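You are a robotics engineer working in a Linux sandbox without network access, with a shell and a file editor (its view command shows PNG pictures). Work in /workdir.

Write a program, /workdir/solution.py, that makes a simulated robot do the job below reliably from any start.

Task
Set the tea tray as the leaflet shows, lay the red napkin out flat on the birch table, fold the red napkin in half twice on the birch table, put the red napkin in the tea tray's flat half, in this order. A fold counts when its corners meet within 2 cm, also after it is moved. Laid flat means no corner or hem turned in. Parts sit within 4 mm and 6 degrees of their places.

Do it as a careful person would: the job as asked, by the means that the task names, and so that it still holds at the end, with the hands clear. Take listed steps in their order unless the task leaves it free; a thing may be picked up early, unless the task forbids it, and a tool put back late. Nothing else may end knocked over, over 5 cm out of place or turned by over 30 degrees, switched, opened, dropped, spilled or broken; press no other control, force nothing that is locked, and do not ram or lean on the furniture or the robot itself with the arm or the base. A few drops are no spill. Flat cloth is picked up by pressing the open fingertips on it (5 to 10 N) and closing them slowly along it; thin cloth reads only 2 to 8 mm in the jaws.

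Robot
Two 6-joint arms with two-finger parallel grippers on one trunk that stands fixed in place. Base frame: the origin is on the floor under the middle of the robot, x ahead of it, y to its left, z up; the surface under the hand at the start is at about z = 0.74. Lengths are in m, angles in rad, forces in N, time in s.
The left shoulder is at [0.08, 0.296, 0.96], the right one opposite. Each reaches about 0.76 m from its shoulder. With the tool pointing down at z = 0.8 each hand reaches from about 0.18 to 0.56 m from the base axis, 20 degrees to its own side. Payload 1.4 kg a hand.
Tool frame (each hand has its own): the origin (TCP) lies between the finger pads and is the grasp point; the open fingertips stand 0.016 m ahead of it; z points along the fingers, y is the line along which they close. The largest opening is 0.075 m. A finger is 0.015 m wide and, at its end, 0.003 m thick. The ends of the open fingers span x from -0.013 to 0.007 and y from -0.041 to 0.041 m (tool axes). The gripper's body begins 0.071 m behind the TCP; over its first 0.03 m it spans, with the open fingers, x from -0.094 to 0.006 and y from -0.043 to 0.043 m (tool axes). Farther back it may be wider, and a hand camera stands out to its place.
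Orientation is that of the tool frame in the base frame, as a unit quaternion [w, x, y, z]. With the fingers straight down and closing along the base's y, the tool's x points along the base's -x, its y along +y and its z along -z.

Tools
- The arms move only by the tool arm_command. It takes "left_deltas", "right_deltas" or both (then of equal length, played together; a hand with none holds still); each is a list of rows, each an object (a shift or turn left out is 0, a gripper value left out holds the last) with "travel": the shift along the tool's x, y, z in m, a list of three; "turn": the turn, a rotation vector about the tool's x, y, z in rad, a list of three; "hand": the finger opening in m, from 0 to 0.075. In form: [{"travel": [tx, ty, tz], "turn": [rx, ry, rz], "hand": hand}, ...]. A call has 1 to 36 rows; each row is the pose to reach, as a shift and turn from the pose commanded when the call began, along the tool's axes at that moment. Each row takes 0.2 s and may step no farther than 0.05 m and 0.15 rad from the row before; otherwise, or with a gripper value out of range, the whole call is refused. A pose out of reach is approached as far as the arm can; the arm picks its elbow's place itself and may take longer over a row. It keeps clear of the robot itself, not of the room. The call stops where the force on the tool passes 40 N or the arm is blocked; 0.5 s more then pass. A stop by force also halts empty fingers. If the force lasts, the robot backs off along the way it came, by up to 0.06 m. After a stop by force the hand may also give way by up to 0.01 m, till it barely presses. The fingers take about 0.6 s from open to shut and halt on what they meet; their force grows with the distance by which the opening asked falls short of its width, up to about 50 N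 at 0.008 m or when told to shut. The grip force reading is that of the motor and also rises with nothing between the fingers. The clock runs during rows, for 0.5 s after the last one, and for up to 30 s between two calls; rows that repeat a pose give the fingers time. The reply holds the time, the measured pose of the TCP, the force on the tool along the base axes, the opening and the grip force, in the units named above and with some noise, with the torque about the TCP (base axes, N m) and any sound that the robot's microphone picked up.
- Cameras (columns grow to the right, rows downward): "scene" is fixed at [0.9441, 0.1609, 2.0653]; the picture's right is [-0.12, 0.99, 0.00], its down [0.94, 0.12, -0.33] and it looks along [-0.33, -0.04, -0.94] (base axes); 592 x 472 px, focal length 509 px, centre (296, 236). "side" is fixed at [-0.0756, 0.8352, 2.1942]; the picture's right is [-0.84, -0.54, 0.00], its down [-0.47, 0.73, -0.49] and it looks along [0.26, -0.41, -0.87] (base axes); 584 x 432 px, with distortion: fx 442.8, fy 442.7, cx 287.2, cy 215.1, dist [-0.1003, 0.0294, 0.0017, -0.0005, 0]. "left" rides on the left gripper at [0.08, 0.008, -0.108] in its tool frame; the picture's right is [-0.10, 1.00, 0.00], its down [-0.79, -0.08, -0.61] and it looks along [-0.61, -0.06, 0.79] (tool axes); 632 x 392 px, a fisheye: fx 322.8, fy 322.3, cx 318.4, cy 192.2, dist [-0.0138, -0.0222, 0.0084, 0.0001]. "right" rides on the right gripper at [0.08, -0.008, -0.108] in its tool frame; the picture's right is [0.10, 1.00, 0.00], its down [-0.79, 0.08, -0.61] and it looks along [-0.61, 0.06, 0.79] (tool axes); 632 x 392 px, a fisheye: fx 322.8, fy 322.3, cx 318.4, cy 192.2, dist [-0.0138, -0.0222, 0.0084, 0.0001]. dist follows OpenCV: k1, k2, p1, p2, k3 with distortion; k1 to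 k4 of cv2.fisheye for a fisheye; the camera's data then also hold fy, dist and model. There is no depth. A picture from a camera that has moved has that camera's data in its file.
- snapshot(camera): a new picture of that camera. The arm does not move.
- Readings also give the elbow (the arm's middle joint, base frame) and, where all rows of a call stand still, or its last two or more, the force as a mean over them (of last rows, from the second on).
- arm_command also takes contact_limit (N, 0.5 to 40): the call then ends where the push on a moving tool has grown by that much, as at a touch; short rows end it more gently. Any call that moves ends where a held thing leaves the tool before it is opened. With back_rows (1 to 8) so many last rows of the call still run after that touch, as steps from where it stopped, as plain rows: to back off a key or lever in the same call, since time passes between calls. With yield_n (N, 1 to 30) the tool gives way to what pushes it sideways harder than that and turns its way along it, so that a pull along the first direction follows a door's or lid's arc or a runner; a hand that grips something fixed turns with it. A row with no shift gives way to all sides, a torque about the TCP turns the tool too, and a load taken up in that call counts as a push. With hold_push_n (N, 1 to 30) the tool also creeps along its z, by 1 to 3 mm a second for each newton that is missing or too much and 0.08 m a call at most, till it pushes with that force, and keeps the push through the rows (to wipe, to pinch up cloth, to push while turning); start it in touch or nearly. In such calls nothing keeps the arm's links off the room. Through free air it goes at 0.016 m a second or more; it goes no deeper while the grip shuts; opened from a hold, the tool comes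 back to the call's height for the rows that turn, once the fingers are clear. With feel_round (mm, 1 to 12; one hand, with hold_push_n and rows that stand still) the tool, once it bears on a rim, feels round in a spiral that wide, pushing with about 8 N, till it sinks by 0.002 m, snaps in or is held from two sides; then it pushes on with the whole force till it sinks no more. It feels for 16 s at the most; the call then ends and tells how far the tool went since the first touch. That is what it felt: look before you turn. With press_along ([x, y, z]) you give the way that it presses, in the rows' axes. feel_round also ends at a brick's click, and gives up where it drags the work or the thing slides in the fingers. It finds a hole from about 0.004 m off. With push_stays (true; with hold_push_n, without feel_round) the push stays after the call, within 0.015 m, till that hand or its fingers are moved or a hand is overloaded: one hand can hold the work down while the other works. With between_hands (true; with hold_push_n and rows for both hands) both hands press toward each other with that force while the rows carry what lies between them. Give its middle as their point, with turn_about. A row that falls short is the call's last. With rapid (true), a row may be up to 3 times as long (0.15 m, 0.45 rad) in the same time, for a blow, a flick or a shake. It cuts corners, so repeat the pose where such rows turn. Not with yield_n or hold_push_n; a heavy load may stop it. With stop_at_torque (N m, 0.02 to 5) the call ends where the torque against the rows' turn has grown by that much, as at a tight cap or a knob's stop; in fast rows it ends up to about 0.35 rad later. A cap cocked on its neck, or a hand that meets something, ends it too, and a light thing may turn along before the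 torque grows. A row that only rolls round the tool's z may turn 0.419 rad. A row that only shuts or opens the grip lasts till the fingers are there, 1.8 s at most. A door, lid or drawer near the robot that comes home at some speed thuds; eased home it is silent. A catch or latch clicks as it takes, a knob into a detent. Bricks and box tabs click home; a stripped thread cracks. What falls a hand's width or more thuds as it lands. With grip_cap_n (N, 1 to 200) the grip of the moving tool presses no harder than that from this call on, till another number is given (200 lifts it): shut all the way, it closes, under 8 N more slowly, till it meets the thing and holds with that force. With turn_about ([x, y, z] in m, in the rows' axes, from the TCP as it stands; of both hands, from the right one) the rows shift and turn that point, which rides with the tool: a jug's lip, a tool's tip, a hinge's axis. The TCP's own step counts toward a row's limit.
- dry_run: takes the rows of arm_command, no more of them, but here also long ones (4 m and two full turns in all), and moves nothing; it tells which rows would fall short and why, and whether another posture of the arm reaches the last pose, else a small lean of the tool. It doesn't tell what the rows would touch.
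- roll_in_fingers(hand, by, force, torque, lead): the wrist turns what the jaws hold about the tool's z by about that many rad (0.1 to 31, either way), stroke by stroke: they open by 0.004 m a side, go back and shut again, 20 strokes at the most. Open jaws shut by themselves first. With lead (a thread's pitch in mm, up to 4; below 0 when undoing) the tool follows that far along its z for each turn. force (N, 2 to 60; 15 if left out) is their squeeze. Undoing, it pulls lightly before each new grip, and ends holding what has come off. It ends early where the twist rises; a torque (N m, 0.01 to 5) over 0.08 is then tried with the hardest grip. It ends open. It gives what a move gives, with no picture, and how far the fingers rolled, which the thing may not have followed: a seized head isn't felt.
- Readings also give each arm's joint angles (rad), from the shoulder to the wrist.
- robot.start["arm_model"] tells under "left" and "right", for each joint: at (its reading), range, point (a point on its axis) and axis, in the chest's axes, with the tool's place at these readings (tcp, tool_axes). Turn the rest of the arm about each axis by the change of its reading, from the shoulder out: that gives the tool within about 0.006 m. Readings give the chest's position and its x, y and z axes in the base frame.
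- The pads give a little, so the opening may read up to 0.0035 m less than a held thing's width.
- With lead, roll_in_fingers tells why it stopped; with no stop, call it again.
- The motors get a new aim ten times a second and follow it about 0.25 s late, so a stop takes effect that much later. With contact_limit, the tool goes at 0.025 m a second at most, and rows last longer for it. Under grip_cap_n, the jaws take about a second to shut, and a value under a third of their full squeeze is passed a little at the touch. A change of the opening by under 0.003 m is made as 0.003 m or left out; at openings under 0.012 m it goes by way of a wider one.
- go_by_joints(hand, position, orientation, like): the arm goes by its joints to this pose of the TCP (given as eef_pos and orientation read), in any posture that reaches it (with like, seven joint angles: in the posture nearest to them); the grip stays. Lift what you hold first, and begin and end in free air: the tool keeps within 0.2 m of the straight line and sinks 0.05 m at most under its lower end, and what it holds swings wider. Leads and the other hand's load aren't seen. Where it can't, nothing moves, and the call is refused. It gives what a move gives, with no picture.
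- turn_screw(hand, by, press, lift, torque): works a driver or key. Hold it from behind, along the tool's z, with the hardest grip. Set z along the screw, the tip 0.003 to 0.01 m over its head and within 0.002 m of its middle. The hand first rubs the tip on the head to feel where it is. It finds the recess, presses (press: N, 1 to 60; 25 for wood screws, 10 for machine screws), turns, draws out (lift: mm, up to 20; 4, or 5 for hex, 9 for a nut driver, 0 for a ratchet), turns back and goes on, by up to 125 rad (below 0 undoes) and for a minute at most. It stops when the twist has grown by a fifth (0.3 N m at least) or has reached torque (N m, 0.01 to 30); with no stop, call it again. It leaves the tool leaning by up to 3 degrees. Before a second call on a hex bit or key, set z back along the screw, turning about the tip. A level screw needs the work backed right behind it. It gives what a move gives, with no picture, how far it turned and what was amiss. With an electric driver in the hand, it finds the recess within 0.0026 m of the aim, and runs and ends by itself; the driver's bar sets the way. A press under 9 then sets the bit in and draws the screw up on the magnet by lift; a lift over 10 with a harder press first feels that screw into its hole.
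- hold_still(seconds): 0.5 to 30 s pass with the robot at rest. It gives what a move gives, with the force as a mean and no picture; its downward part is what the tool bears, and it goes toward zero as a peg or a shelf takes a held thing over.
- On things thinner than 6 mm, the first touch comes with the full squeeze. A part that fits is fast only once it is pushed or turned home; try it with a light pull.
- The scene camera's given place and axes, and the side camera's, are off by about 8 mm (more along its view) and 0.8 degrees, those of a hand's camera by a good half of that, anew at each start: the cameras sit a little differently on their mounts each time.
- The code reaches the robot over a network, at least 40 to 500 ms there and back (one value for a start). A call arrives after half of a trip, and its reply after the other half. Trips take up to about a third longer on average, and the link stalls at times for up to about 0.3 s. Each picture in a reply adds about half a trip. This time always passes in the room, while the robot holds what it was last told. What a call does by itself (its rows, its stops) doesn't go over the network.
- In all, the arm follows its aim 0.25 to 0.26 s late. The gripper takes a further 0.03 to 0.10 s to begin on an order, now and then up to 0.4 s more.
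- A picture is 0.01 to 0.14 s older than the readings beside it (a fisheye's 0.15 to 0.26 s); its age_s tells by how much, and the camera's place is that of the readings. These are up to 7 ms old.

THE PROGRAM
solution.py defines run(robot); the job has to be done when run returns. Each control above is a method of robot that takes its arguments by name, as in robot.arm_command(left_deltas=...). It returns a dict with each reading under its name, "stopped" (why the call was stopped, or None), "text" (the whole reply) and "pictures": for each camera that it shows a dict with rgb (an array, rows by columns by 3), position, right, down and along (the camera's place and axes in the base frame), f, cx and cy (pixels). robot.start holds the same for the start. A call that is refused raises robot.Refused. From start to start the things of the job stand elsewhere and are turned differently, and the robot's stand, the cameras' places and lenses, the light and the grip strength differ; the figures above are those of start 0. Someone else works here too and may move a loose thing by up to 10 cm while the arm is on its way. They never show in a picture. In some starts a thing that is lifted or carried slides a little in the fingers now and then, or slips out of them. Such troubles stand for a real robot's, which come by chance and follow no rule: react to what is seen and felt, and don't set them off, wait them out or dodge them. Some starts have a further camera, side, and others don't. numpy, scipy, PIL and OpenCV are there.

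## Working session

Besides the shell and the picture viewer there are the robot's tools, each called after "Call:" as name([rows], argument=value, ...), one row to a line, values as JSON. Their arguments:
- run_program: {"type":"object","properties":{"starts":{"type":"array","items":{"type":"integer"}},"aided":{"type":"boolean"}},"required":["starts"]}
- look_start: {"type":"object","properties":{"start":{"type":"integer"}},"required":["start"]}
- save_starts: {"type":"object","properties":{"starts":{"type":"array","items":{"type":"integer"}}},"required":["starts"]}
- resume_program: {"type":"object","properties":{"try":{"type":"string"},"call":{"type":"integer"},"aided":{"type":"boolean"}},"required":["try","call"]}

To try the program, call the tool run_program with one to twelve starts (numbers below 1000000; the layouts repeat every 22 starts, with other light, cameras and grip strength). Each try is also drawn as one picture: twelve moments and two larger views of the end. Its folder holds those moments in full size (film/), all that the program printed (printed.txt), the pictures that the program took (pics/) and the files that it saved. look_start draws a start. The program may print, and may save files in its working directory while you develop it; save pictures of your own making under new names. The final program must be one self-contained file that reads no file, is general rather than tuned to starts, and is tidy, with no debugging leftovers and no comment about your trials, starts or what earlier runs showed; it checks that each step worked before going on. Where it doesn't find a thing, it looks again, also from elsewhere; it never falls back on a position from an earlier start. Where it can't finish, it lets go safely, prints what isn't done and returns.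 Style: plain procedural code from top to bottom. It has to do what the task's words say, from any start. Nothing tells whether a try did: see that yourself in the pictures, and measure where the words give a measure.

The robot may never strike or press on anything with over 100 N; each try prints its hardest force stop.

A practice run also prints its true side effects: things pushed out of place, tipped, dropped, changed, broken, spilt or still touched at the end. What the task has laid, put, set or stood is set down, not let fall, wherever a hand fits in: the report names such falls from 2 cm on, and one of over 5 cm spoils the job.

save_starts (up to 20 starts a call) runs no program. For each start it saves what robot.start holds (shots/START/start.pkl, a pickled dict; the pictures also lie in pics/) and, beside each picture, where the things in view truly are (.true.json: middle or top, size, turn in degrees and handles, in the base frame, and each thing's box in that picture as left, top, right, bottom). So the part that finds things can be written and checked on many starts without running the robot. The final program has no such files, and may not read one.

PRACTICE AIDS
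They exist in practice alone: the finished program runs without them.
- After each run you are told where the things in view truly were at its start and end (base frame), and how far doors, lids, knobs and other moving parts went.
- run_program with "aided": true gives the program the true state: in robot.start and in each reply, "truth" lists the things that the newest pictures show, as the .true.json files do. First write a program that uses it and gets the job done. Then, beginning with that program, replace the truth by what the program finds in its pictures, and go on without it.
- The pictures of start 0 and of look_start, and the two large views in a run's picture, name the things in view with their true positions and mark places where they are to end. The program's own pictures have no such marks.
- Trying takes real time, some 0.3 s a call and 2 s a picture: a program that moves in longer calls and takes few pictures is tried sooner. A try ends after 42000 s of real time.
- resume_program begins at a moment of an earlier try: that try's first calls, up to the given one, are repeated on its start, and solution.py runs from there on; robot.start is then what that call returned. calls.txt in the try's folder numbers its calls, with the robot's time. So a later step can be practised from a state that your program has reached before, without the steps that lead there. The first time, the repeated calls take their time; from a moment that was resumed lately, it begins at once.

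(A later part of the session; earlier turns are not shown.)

```bash
cd /workdir && wc -l src/*.py exp/*.py && ls runs | tail -8
```

```text
   280 src/a_base.py
   272 src/b_vision.py
   249 src/c_room.py
   582 src/d_parts.py
    91 src/e_cloth.py
   200 src/f_hands.py
    95 src/g_fold.py
    80 exp/base.py
     4 exp/c1.py
     6 exp/c10.py
    21 exp/c2.py
    22 exp/c3.py
    19 exp/c4.py
    12 exp/c5.py
    15 exp/c6.py
    22 exp/c7.py
    24 exp/c8.py
     8 exp/c9.py
   113 exp/cx.py
    20 exp/e1.py
    27 exp/e2.py
    31 exp/e3.py
    27 exp/e4.py
    38 exp/p1.py
     8 exp/p2.py
    10 exp/s1.py
  2276 total
032_start99
033_start99
034_start99
035_start99
036_start99
037_start99
038_start99
039_start99
```

```bash
cd /workdir && cat src/a_base.py
```

```text
"""Set the tea tray, lay the napkin flat, fold it twice and put it in the tray.

Poses are 4 x 4 matrices in the base frame; lengths are in metres and angles in radians.
The dict `w` holds all that the program knows about the robot and the room.
"""
import cv2
import numpy as np
from scipy.optimize import least_squares
from scipy.spatial.distance import cdist
from scipy.spatial.transform import Rotation

HANDS = ("left", "right")
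JOINTS = [0, 1, 3, 4, 5, 6]            # the readings list a seventh joint, which is rigid
TABLE_Z = 0.74
OPEN = 0.075
TIP = 0.016                            # the fingertips stand this far ahead of the TCP
UP = np.array([0.0, 0.0, 1.0])
DEG = np.pi / 180


# ---------------------------------------------------------------- geometry

def unit(v):
    v = np.asarray(v, float)
    return v / np.maximum(np.linalg.norm(v, axis=-1, keepdims=True), 1e-12)


def rot(v):
    """Rotation matrix of a rotation vector."""
    x, y, z = v
    angle = np.sqrt(x * x + y * y + z * z) + 1e-12
    k = np.array([[0, -z, y], [z, 0, -x], [-y, x, 0]]) / angle
    return np.eye(3) + np.sin(angle) * k + (1 - np.cos(angle)) * k @ k


def rotvec(matrix):
    return Rotation.from_matrix(matrix).as_rotvec()


def pose(position=(0, 0, 0), turn=np.eye(3)):
    matrix = np.eye(4)
    matrix[:3, :3], matrix[:3, 3] = turn, position
    return matrix


def small_motion(x):
    return pose(x[:3], rot(x[3:6]))


def on_table(place):
    """Pose of a thing that lies on the table at (x, y, yaw)."""
    return pose((place[0], place[1], TABLE_Z), rot((0, 0, place[2])))


def inverse(matrix):
    return pose(-matrix[:3, :3].T @ matrix[:3, 3], matrix[:3, :3].T)


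def apply(matrix, points):
    return np.asarray(points, float) @ matrix[:3, :3].T + matrix[:3, 3]


def shifted(matrix, by):
    return pose(matrix[:3, 3] + by, matrix[:3, :3])


def tool(azimuth, lean):
    """Tool axes: level fingers that point down, leaned by `lean` toward `azimuth`."""
    return rot((0, 0, azimuth)) @ rot((0, -lean, 0)) @ np.diag([-1.0, 1.0, -1.0])


def between(a, b, share):
    turn = rot(share * rotvec(b[:3, :3] @ a[:3, :3].T))
    return pose(a[:3, 3] + share * (b[:3, 3] - a[:3, 3]), turn @ a[:3, :3])


def apart(a, b):
    """Distance and angle between two poses."""
    return np.linalg.norm(a[:3, 3] - b[:3, 3]), np.linalg.norm(rotvec(a[:3, :3] @ b[:3, :3].T))


# ---------------------------------------------------------------- the arms' kinematics

def forward(arm, q):
    """Tool pose and the joints' places for joint angles q."""
    turn, shift, places = np.eye(3), np.zeros(3), []
    for point, axis, angle in zip(arm["points"], arm["axes"], q - arm["at"]):
        places.append(turn @ point + shift)
        step = rot(turn @ axis * angle)
        turn, shift = step @ turn, step @ (shift - places[-1]) + places[-1]
    return pose(shift, turn) @ arm["tool"], np.array(places)


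def make_arm(start, hand):
    """Link lengths and joint directions, from the model that the robot gives of itself."""
    model, chest = start["arm_model"][hand], np.array(start["chest position"])
    arm = {"points": np.array(model["point"])[JOINTS] + chest, "axes": unit(np.array(model["axis"])[JOINTS]),
           "at": np.array(model["at"])[JOINTS], "range": np.array(model["range"])[JOINTS],
           "tool": pose(model["tcp"] + chest, Rotation.from_matrix(np.transpose(model["tool_axes"])).as_matrix())}
    square = np.array([0, 0, np.pi / 2, 0, np.pi / 2, 0])
    tip, places = forward(arm, square)
    axes = [rotvec(forward(arm, square + step)[0][:3, :3] @ tip[:3, :3].T) for step in np.eye(6)]
    wrist = np.array([places[4, 0], places[0, 1], places[5, 2]])
    fore = places[3] - places[2]
    arm.update(base=places[0], shoulder=places[1] - places[0], upper=places[2, 2] - places[1, 2],
               fore=np.hypot(fore[0], fore[2]), crank=np.arctan2(fore[2], fore[0]), link=wrist[0] - places[3, 0],
               wrist=apply(inverse(tip), wrist), signs=np.sign([axes[0][2], axes[4][2], axes[5][0]]))
    return arm


def solve_joints(arm, target):
    """Joint angles for a tool pose, or for each of many. Out of reach, the elbow's bend comes out below zero."""
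    wrist = np.moveaxis(target[..., :3, :3] @ arm["wrist"] + target[..., :3, 3] - arm["base"], -1, 0)
    swing = np.arctan2(wrist[1], wrist[0])
    x, y, z = np.moveaxis(target[..., :3, 1:3], (-2, -1), (0, 1))
    x, y = np.cos(swing) * x + np.sin(swing) * y, np.cos(swing) * y - np.sin(swing) * x
    pitch, yaw = np.arctan2(-z[1], x[1]), np.arcsin(np.clip(y[1], -1, 1))
    roll = np.arctan2(np.sin(pitch) * x[0] + np.cos(pitch) * z[0],
                      np.cos(yaw) * y[0] - np.sin(yaw) * (np.cos(pitch) * x[0] - np.sin(pitch) * z[0]))
    out = np.hypot(wrist[0], wrist[1]) - arm["shoulder"][0] - arm["link"] * np.cos(pitch)
    high = wrist[2] - arm["shoulder"][2] + arm["link"] * np.sin(pitch)
    cosine = (out ** 2 + high ** 2 - arm["upper"] ** 2 - arm["fore"] ** 2) / (2 * arm["upper"] * arm["fore"])
    bend = np.arccos(np.clip(cosine, -1, 1))
    lift = np.arctan2(out, high) - np.arctan2(arm["fore"] * np.sin(bend), arm["upper"] + arm["fore"] * np.cos(bend))
    elbow = bend + arm["crank"]
    return np.stack([arm["signs"][0] * swing, lift, elbow - np.maximum(cosine - 1, 0), pitch - lift - elbow + np.pi / 2,
                     np.pi / 2 + arm["signs"][1] * yaw, arm["signs"][2] * roll], -1)


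# Per arm: joint offsets (6), sag of the three lifting joints (3), the base's seat (6), the camera's seat (6).
ARM_SIGMA = np.r_[[0.05] * 6, [0.04] * 3, [0.006] * 3, [0.012] * 3, 0.0035, 0.0035, 0.006, [0.006] * 3]


def base_seat(arm, errors):
    return pose(arm["base"]) @ small_motion(errors[9:15]) @ pose(-arm["base"])


def correction(arm, errors, q):
    """The motion that takes the tool from where it is read to where it is."""
    read, places = forward(arm, q)
    levers = np.linalg.norm(apply(read, (-0.04, 0, -0.15))[:2] - places[1:4, :2], axis=1) - (0.3, 0.3, 0.06)
    offsets = errors[:6] + np.r_[0, errors[6:9] * levers * 3, 0, 0]
    return base_seat(arm, errors) @ forward(arm, q + offsets)[0] @ inverse(read)


def best_correction(w, hand, q):
    """The same, with what the hand's last picture added."""
    return w["local"][hand] @ correction(w["arms"][hand], w["errors"][hand], q)


def as_read(w, hand, target):
    """The pose that the arm will read when its tool truly is at `target`."""
    read = target
    for _ in range(3):
        read = inverse(best_correction(w, hand, solve_joints(w["arms"][hand], read))) @ target
    return read


def joint_room(w, hand, target):
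    """How far the arm is from being stretched out and its joints from their ends (below 0: out of reach)."""
    arm, errors = w["arms"][hand], w["errors"][hand]
    q = solve_joints(arm, inverse(base_seat(arm, errors)) @ target)
    bend = q[..., 2] - arm["crank"] - max(errors[2], 0)
    ends = np.minimum(q - errors[:6] - arm["range"][:, 0], arm["range"][:, 1] - q + errors[:6]).min(-1)
    return np.minimum(ends, 0.98 - np.cos(np.maximum(bend, 0)) + np.minimum(bend, 0))


def joints_now(w, hand):
    return np.array(w["reading"][hand + "_joint angles"])[JOINTS]


def read_pose(w, hand):
    s, x, y, z = w["reading"][hand + "_orientation"]
    return pose(w["reading"][hand + "_eef_pos"], Rotation.from_quat([x, y, z, s]).as_matrix())


def hand_pose(w, hand):
    return best_correction(w, hand, joints_now(w, hand)) @ read_pose(w, hand)


def opening(w, hand):
    return w["reading"][hand + "_width"]


# ---------------------------------------------------------------- moving

def play(w, paths, grips=None, **options):
    """Run rows of tool poses, one list per hand; `grips` holds an opening, or one per row. True if all ran."""
    count = max(len(path) for path in paths.values())
    for first in range(0, count, 36):
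        rows = {}
        for hand, path in paths.items():
            rows[hand + "_deltas"] = []
            origin = inverse(w["commanded"][hand])
            for index in range(first, min(first + 36, count)):
                w["commanded"][hand] = as_read(w, hand, path[min(index, len(path) - 1)])
                step = origin @ w["commanded"][hand]
                row = {"travel": step[:3, 3].tolist(), "turn": rotvec(step[:3, :3]).tolist()}
                if grips and hand in grips:
                    row["hand"] = float(np.clip(np.broadcast_to(grips[hand], count)[index], 0, OPEN))
                rows[hand + "_deltas"].append(row)
        w["reading"] = w["robot"].arm_command(**rows, **options)
        cut_short = bool(w["reading"]["stopped"]) or "out of reach" in w["reading"]["text"]
        if cut_short or "hold_push_n" in options:
            for hand in paths:
                w["commanded"][hand] = read_pose(w, hand)
        if cut_short:
            return False
    return True


def aim(w, hand):
    """Where the tool has been told to be."""
    commanded = w["commanded"][hand]
    return best_correction(w, hand, solve_joints(w["arms"][hand], commanded)) @ commanded


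def rows_along(routes, speed):
    """Rows that lead each hand through its list of poses, in step, with a soft start and end."""
    legs = [max(max(apart(a, b)[0] / speed, apart(a, b)[1] / min(0.6, 5 * speed)) for a, b in pairs) + 1e-6
            for pairs in zip(*[zip(route, route[1:]) for route in routes.values()])]
    marks = np.r_[0, np.cumsum(legs)]
    count = int(np.ceil(marks[-1] / 0.2))
    pace = np.r_[0.5, np.ones(count - 1), 0.5] if count > 1 else np.ones(1)
    steps = np.interp(np.cumsum(pace) / pace.sum() * marks[-1], marks, np.arange(len(marks)))
    legs = np.minimum(steps.astype(int), len(legs) - 1)
    return {hand: [between(route[leg], route[leg + 1], step - leg) for step, leg in zip(steps, legs)]
            for hand, route in routes.items()}


def move_hands(w, routes, speed=0.2, grips=None, rest=0, **options):
    """Move one or both hands through their lists of poses."""
    paths = rows_along({hand: [aim(w, hand)] + list(route) for hand, route in routes.items()}, speed)
    return play(w, {hand: path + path[-1:] * rest for hand, path in paths.items()}, grips, **options)


def move(w, hand, *route, speed=0.2, grip=None, rest=0, **options):
    return move_hands(w, {hand: route}, speed, None if grip is None else {hand: grip}, rest, **options)


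def come_to_rest(w):
    """Wait till the soft joints have stopped creeping."""
    for _ in range(5):
        before = [read_pose(w, hand) for hand in HANDS]
        w["reading"] = w["robot"].hold_still(seconds=0.5)
        if max(apart(a, read_pose(w, hand))[0] for a, hand in zip(before, HANDS)) < 0.0003:
            break


def sink_to(w, hand, target, **options):
    """Go down to a pose and rest there. Friction leaves the joints off their aim, by the same amount after each
    such descent, so from here on the reading is taken for the aim."""
    done = move(w, hand, target, speed=0.04, **options)
    come_to_rest(w)
    w["commanded"][hand] = read_pose(w, hand)
    print("    sunk", np.round((hand_pose(w, hand)[:3, 3] - target[:3, 3]) * 1000, 1))  #DBG
    return done


def come_down(w, hand, target, grip=None):
    """Reach a pose in free air from above, with every joint coming from the same side as the last time."""
    aside = 0.008 * unit(np.cross(UP, target[:3, 3] - w["arms"][hand]["base"]))
    move(w, hand, shifted(target, 0.012 * UP + aside), shifted(target, 0.012 * UP), speed=0.06, grip=grip)
    return sink_to(w, hand, target)


def set_grip(w, hand, width, rows=2, **options):
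    return play(w, {hand: [aim(w, hand)] * rows}, {hand: width}, **options)


def make_world(robot):
    w = {"robot": robot, "reading": robot.start, "arms": {hand: make_arm(robot.start, hand) for hand in HANDS},
         "errors": {hand: np.zeros(len(ARM_SIGMA)) for hand in HANDS},
         "local": {hand: np.eye(4) for hand in HANDS}, "parts": {}, "set": [], "held": {},
         "fixed": [name for name in robot.start["pictures"] if name not in HANDS]}
    w["errors"].update({name: np.zeros(6) for name in w["fixed"]})
    w["commanded"] = {hand: read_pose(w, hand) for hand in HANDS}
    w["mounts"] = {hand: inverse(read_pose(w, hand)) @ stated_pose(robot.start["pictures"][hand]) for hand in HANDS}
    return w
```

```bash
cd /workdir && cat src/f_hands.py src/g_fold.py
```

```text
# ---------------------------------------------------------------- planning moves with cloth

PINCH = 0.055                              # the opening from which a pleat is taken up


def fingertips(spot, azimuth, lean, level=0.0):
    """The tool's pose when its fingertips are `level` over a spot of the table."""
    axes = tool(azimuth, lean)
    return pose((spot[0], spot[1], TABLE_Z + level) - axes @ (np.clip(0.04 * lean, -0.006, 0.007), 0, TIP), axes)


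TURNS, LEANS = (values.ravel() * DEG for values in np.meshgrid(np.arange(0, 360, 15), np.r_[-30:41:10, 48]))
SLIDING = 2 * np.maximum(np.abs(LEANS) - 12 * DEG, 0) ** 2       # the fault of fingers that slide as they press
BODY_POINTS = np.vstack([HAND_POINTS[HAND_POINTS[:, 2] < -0.02], box_corners((-0.08, -0.005), (-0.035, 0.035), (-0.2,))])
# Balls (x, y, z, radius) that hold a hand and its camera.
HAND_BALLS = np.vstack([(-0.003, 0, 0.002, 0.016), (-0.012, 0, -0.025, 0.025), (-0.028, 0, -0.052, 0.033),
                        np.c_[box_corners((-0.022, -0.066), (-0.018, 0.018), (-0.095,)), [0.032] * 4],
                        (-0.044, 0, -0.13, 0.045), (0.025, 0, -0.12, 0.015), (0.05, 0, -0.12, 0.015), (0.088, 0, -0.118, 0.025)])


def arm_balls(w, hand, frames):
    """Balls that hold an arm from its elbow on, for each of many tool poses: their middles and radii."""
    arm = w["arms"][hand]
    swing, lift, elbow, bend = solve_joints(arm, frames).T[:4, :, None]
    out, pitch = np.c_[toward(arm["signs"][0] * swing[:, 0]), 0 * swing], bend + lift + elbow - np.pi / 2
    wrist = at_each(frames, arm["wrist"][None])[:, 0]
    knuckle = wrist - arm["link"] * (np.cos(pitch) * out - np.sin(pitch) * UP)
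    elbow = (arm["base"] + arm["shoulder"][0] * out + arm["shoulder"][2] * UP
             + arm["upper"] * (np.sin(lift) * out + np.cos(lift) * UP))
    links = np.concatenate([np.linspace(elbow, knuckle, 6, axis=1), np.linspace(wrist, knuckle, 2, False, axis=1)], 1)
    return np.concatenate([links, at_each(frames, HAND_BALLS[:, :3])], 1), np.r_[[0.048] * 8, HAND_BALLS[:, 3]]


def apart_marks(w, frames):
    """Marks for how far the arms keep apart, with each of the left one's tool poses and each of the right one's."""
    (left, radii), (right, _) = (arm_balls(w, hand, np.array(frames[hand])) for hand in HANDS)
    gaps = cdist(left.reshape(-1, 3), right.reshape(-1, 3)).reshape(len(left), len(radii), len(right), len(radii))
    return ((gaps - radii).min(3) - radii[:, None]).min(1) / 0.025 - 0.7


def pose_marks(w, hand, frames):
    """Marks for tool poses: 1 where the arm is well within its range and clear of things, below 0 where it isn't."""
    points = at_each(frames, BODY_POINTS)
    x, y, z = np.moveaxis(apply(inverse(on_table(w["places"]["table"])), points), -1, 0)
    leaflet, bench = np.max([-x, -0.18 - y, z - 0.28], 0).min(-1), np.maximum(y + TABLE[1] + 0.08, z - 0.2).min(-1)
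    gaps = np.min([clearance(w, points), plate_clearance(points), leaflet, bench], 0)
    return np.minimum(np.minimum(joint_room(w, hand, frames) / 0.12, gaps / 0.012), 1)


TIP_POSES = np.array([fingertips((0, 0), turn + np.pi / 2, lean, -TABLE_Z) for turn, lean in zip(TURNS, LEANS)])


def tool_choices(w, hand, spot, closing=0.0, level=0.0, roll=(0, 0, 0), which=slice(None)):
    """Poses with the fingertips on a spot, for each lean and each turn from a closing direction; and their marks."""
    frames = pose(np.r_[spot, TABLE_Z + level], rot(roll) @ rot(closing * UP)) @ TIP_POSES[which]
    return frames, pose_marks(w, hand, frames) - 0.3 * LEANS[which] ** 2


def stances(w, spots, closings, faults, level=0.0, roll=(0, 0, 0)):
    """The likeliest of each hand's tool choices, given their faults: indices, poses, and a mark for each pair.

    A hand with no spot stays where it is.
    """
    indices, frames, marks = {}, {}, {}
    for hand in HANDS:
        indices[hand], frames[hand], marks[hand] = np.zeros(1, int), aim(w, hand)[None], np.ones(1)
        if hand in spots:
            which = np.flatnonzero(faults[hand] < 1)
            poses, worth = tool_choices(w, hand, spots[hand], closings[hand], level, roll, which)
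            best = np.argsort(faults[hand][which] - worth)[:max(1, min(40, np.sum(worth > 0)))]
            indices[hand], frames[hand], marks[hand] = which[best], poses[best], worth[best]
    return indices, frames, np.minimum(np.minimum.outer(marks["left"], marks["right"]), apart_marks(w, frames))


def reaching(w, hand, target):
    """A pose in the air, with the fingers pointed farther outward if the arm needs that."""
    tip = apply(target, UP * TIP)
    axis = unit(np.cross(tip - w["arms"][hand]["base"], UP))
    pitches = np.arange(0, 80, 5) * DEG
    poses = np.tile(pose(-tip) @ target, (len(pitches), 1, 1))
    poses[:, :3] = Rotation.from_rotvec(pitches[:, None] * axis).as_matrix() @ poses[:, :3]
    poses[:, :3, 3] += tip
    return poses[(pose_marks(w, hand, poses) - 0.5 * pitches).argmax()]


def routes_of(w, starts, ends, turn, trail, steps):
    """Poses that take the hands from `starts` to `ends`, turning round each other by `turn`.

    A step is the share of the way, a shift along `trail` and a rise.
    """
    first, last = (np.mean([frame[:3, 3] for frame in frames.values()], 0) for frames in (starts, ends))
    return {hand: [starts[hand]] + [reaching(
        w, hand, pose(first + share * (last - first) + np.r_[ahead * trail, up], rot(share * turn * UP))
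        @ between(pose(-first) @ starts[hand], inverse(pose(last, rot(turn * UP))) @ ends[hand], share))
        for share, ahead, up in steps] for hand in starts}


def route_mark(w, routes):
    """A mark for moving one or both hands through their lists of poses."""
    count = max(map(len, routes.values()))
    apart_mark = np.diag(apart_marks(w, {hand: routes.get(hand, [aim(w, hand)] * count) for hand in HANDS})).min()
    return min(apart_mark, *(pose_marks(w, hand, np.array(route)).min() for hand, route in routes.items()))


def plan_carry(w, spots, closings, choices, strictness, level=0.008):
    """The best way to take cloth at `spots` (one per hand) and bring it to one of `choices`.

    A choice is its worth, the hands' spots at the end, the cloth's turn, the direction in which it trails,
    the angle by which the fingers then point that way, and the steps of the route.
    `strictness` weighs keeping to the closing directions, and not twisting the cloth. Returns a mark and the routes.
    """
    askew = strictness[0] * wrapped(TURNS, np.pi) ** 2 + SLIDING
    twisted = strictness[1] * wrapped(TURNS - TURNS[:, None]) ** 2 + 0.05 * (LEANS - LEANS[:, None]) ** 2
    taken, firsts, taking = stances(w, spots, closings, {hand: askew for hand in spots})
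    pairs = np.argwhere(taking > 0)
    best = (-np.inf, None)
    for worth, ends, turn, trail, tip_over, steps in sorted(choices, key=lambda choice: -choice[0]) if len(pairs) else ():
        if worth + taking.max() <= best[0]:
            break
        faults = {hand: (hand in spots) * (askew[:, None] + twisted)[taken[hand]] for hand in HANDS}
        laid, lasts, laying = stances(w, ends, {hand: closings[hand] + turn for hand in ends},
                                      {hand: faults[hand].min(0) for hand in ends}, level,
                                      tip_over * np.cross(np.r_[trail, 0], UP))
        left, right = (faults[hand][:, laid[hand]][pairs[:, side]] for side, hand in enumerate(HANDS))
        worths = worth - (left[:, :, None] + right[:, None]) / 2
        hopes = worths + np.minimum(taking[taking > 0][:, None, None], np.where(laying > 0, laying, -np.inf))
        for _ in range(3):
            pair, *last = where = np.unravel_index(hopes.argmax(), hopes.shape)
            if hopes[where] <= best[0]:
                break
            routes = routes_of(w, *({hand: frames[hand][picks[HANDS.index(hand)]] for hand in spots}
                                    for frames, picks in ((firsts, pairs[pair]), (lasts, last))), turn, trail, steps)
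            mark = route_mark(w, routes)
            if mark > 0 and min(hopes[where], worths[where] + mark) > best[0]:
                best = (min(hopes[where], worths[where] + mark), routes)
            alike = [abs(wrapped(TURNS[taken[hand][pairs[:, side]]] - TURNS[taken[hand][pairs[pair, side]]])) < 0.8
                     for side, hand in enumerate(HANDS)]
            hopes[alike[0] & alike[1]] = -np.inf
    return best


# ---------------------------------------------------------------- handling cloth

def settle(w, hands=HANDS):
    come_to_rest(w)
    w["commanded"].update({hand: read_pose(w, hand) for hand in hands})


def press(w, hand, widths, force, slide=(0, 0)):
    """Press the fingertips on the table, and keep them so while they go through these openings and slide."""
    here = aim(w, hand)
    shares = np.r_[np.zeros(7), np.linspace(0, 1, len(widths))]
    return play(w, {hand: [shifted(here, np.r_[slide, 0] * share) for share in shares]},
                {hand: np.r_[[widths[0]] * 7, widths]}, hold_push_n=force, press_along=(-here[2, :3]).tolist(), grip_cap_n=200)


def has_cloth(w, hand):
    return 0.0009 < opening(w, hand) < 0.02


def cloth_shift(w, hand, red, spot):
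    """How far the cloth round a spot lies from where a map has it, as a hand sees it; also how well that fits."""
    xs, ys = map_axes(w)
    row, column = int((spot[0] - xs[0]) / CELL), int((spot[1] - ys[0]) / CELL)
    seen = np.pad(red_map(w, look(w, hand)), 100)[row + 60:row + 141, column + 60:column + 141]
    known = np.pad(red, 100)[row + 35:row + 166, column + 35:column + 166]
    fits = cv2.matchTemplate(known, seen, cv2.TM_CCORR) / max(1, np.abs(seen).sum())
    shifts = -grid((25 * CELL, CELL), (25 * CELL, CELL))
    best = np.argmax(fits.ravel() - np.linalg.norm(shifts, axis=1))
    return shifts[best], fits.ravel()[best]


def hover(w, targets, red, width):
    """Bring the fingertips over their poses on the cloth. Returns the poses as corrected by a look, or None if the
    cloth isn't as the map has it."""
    routes = {hand: high_route(w, hand, shifted(target, 0.06 * UP)) for hand, target in targets.items()}
    arrived = move_hands(w, routes, grips={hand: width for hand in targets})
    come_to_rest(w)
    seen = {hand: cloth_shift(w, hand, red, apply(target, UP * TIP)) for hand, target in targets.items()}
    print("  cloth shift", {hand: (np.round(shift * 1000), round(float(fits), 2)) for hand, (shift, fits) in seen.items()})  #DBG
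    if not arrived or min(fits for _, fits in seen.values()) < 0.7:
        return None
    targets = {hand: shifted(target, np.r_[seen[hand][0], 0]) for hand, target in targets.items()}
    arrived = move_hands(w, {hand: [shifted(target, 0.025 * UP)] for hand, target in targets.items()}, speed=0.04)
    settle(w, targets)
    return targets if arrived else None


def pinch(w, hand, target, force=7, width=PINCH):
    """Take up a pleat of cloth, from just over it. True if there is some between the fingers."""
    done = move(w, hand, shifted(target, 0.006 * UP), speed=0.04) and press(w, hand, np.linspace(width, 0, 7), force)
    print("  pinch", hand, opening(w, hand), np.round((hand_pose(w, hand) - target)[:3, 3] * 1000, 1))  #DBG
    return done and has_cloth(w, hand)


def draw_up(w, hands, by=0.06):
    move_hands(w, {hand: [reaching(w, hand, shifted(aim(w, hand), by * UP))] for hand in hands}, speed=0.1)
    settle(w, hands)


# ---------------------------------------------------------------- folding

BITE = 0.018                               # a pleat reaches this far up between the fingers
HANG = SIDE / 2 - BITE                     # how far the hems hang below the fingertips


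def turned(points, angle):
    return np.asarray(points) @ rot(angle * UP)[:2, :2].T


def rectangle_of(outline):
    """The rectangle that fits an outline best: its middle, the direction of its longer sides and its two half sizes."""
    middle, sizes, angle = cv2.minAreaRect(np.float32(outline))
    x = least_squares(lambda x: np.max(np.abs(turned(outline - x[:2], -x[2])) - x[3:], 1),
                      np.r_[middle, angle * DEG, np.divide(sizes, 2)], loss="cauchy", f_scale=0.002).x
    return x[:2], x[2] + np.pi / 2 * (x[4] > x[3]), np.sort(x[3:])[::-1]


def rim_of(middle, angle, halves):
    """Points round a rectangle."""
    points = grid((1, 0.25), (1, 0.25))
    return middle + turned(points[np.abs(points).max(1) == 1] * halves, angle)


def free_room(w, spots):
    """How far some spots keep from the tray, the drying board and the leaflet; and from the table's edges."""
    tray, board, table = (turned(spots - w["places"][name][:2], -w["places"][name][2]) for name in ("tray", "board", "table"))
    things = [np.max(np.abs(tray) - TRAY, -1), np.max(np.abs(board) - BOARD, -1), np.max((0, -0.18) - table, -1)]
    return np.min(things), np.min(np.array(TABLE) - np.abs(table))


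def crease_spots(middle, across, reach):
    """The hands' spots on a crease: the left hand's to the left, as seen along the direction `across`."""
    return {hand: middle + side * reach * toward(across + np.pi / 2) for hand, side in zip(HANDS, (1, -1))}


def lifted_to(far):
    """Steps that lift cloth by its crease till it hangs free, and carry it to `far` from where it is to end."""
    high = HANG + 0.035
    return [(0, 0, 0.4 * high), (0, 0, 0.8 * high)] + [(share, share * far, high) for share in (0.25, 0.5, 0.75, 1)]


def second_fold_mark(w, middle, across):
    """How well the hands can take the middle line of a once folded napkin."""
    askew = {hand: 30 * wrapped(TURNS, np.pi) ** 2 for hand in HANDS}
    closing = wrapped(across + np.pi / 2, np.pi)
    return stances(w, crease_spots(middle, closing, SIDE / 4 - 0.012), {hand: closing for hand in HANDS}, askew)[2].max()


def table_spot(w, ahead, aside):
    """A spot given by its distance from the table's near edge and from its middle line."""
    return apply(on_table(w["places"]["table"]), (ahead - TABLE[0], aside, 0))[:2]


def first_fold_places(w):
    """Ways to lay the first fold: the crease's middle is drawn toward the robot's left, at a flat angle at first, so that
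    no hem rolls under. Each is (worth, the crease's middle, the direction across it, trailing sign, tip-over, steps)."""
    steps = lifted_to(0.28) + [(1, 0.27, HANG + 0.008), (1, HANG - 0.025, HANG - 0.025), (1, 0.01, 0.01), (1, 0, 0)]
    places = []
    for ahead, aside, across in grid((0.08, 0.02), (0.09, 0.03), (15 * DEG, 15 * DEG)) + (0.16, -0.25, -60 * DEG):
        middle = table_spot(w, ahead, aside)
        things, edges = free_room(w, rim_of(middle + 0.04 * toward(across), across, (SIDE / 4 + 0.04, SIDE / 2)))
        if things > 0.005 and edges > -0.07:
            worth = second_fold_mark(w, middle, across) - 5 * max(0, 0.025 - things) - 3 * max(0, 0.01 - edges)
            places.append((worth, middle - (SIDE / 4 - BITE) * toward(across), across, 1, 35 * DEG, steps))
    return places


def second_fold_places(w):
    """Ways to lay the second fold: it is drawn up over the table's near edge, which sweeps all four layers back."""
    places = []
    for ahead, aside, across, tip_over in grid((0.03, 0.015), (0.06, 0.03), (15 * DEG, 15 * DEG), (20 * DEG, 20 * DEG)):
        ahead, across, tip_over = ahead + 0.15, across + 15 * DEG, tip_over + 10 * DEG
        crease = table_spot(w, ahead, aside - 0.24)
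        things, edges = free_room(w, rim_of(crease - (SIDE / 4 - BITE) * toward(across), across, (SIDE / 4, SIDE / 4)))
        far = (ahead + 0.045 + SIDE / 4 * abs(np.sin(across))) / np.cos(across)
        if things > 0.01:
            worth = 0.4 * tip_over - 0.5 * abs(across) - 10 * max(0, 0.005 - edges) - 5 * max(0, 0.04 - things)
            steps = lifted_to(far) + [(1, far, HANG - 0.04), (1, 0.02, 0.02), (1, 0, 0)]
            places.append((worth, crease, across, -1, tip_over, steps))
    return places


def plan_fold(w, lines, places):
    """The best way to fold along one of `lines` (the hands' spots on it) onto one of `places`: a mark and the routes."""
    plans = []
    for spots in lines:
        along = spots["left"] - spots["right"]
        closing, reach = bearing(along) - np.pi / 2, np.linalg.norm(along) / 2
        choices = [(worth, crease_spots(middle, across, reach), wrapped(across - closing), sign * toward(across), *way)
                   for worth, middle, across, sign, *way in places]
        plans.append(plan_carry(w, spots, {hand: closing for hand in HANDS}, choices, (30, 3)))
    return max(plans, key=lambda plan: plan[0])
```

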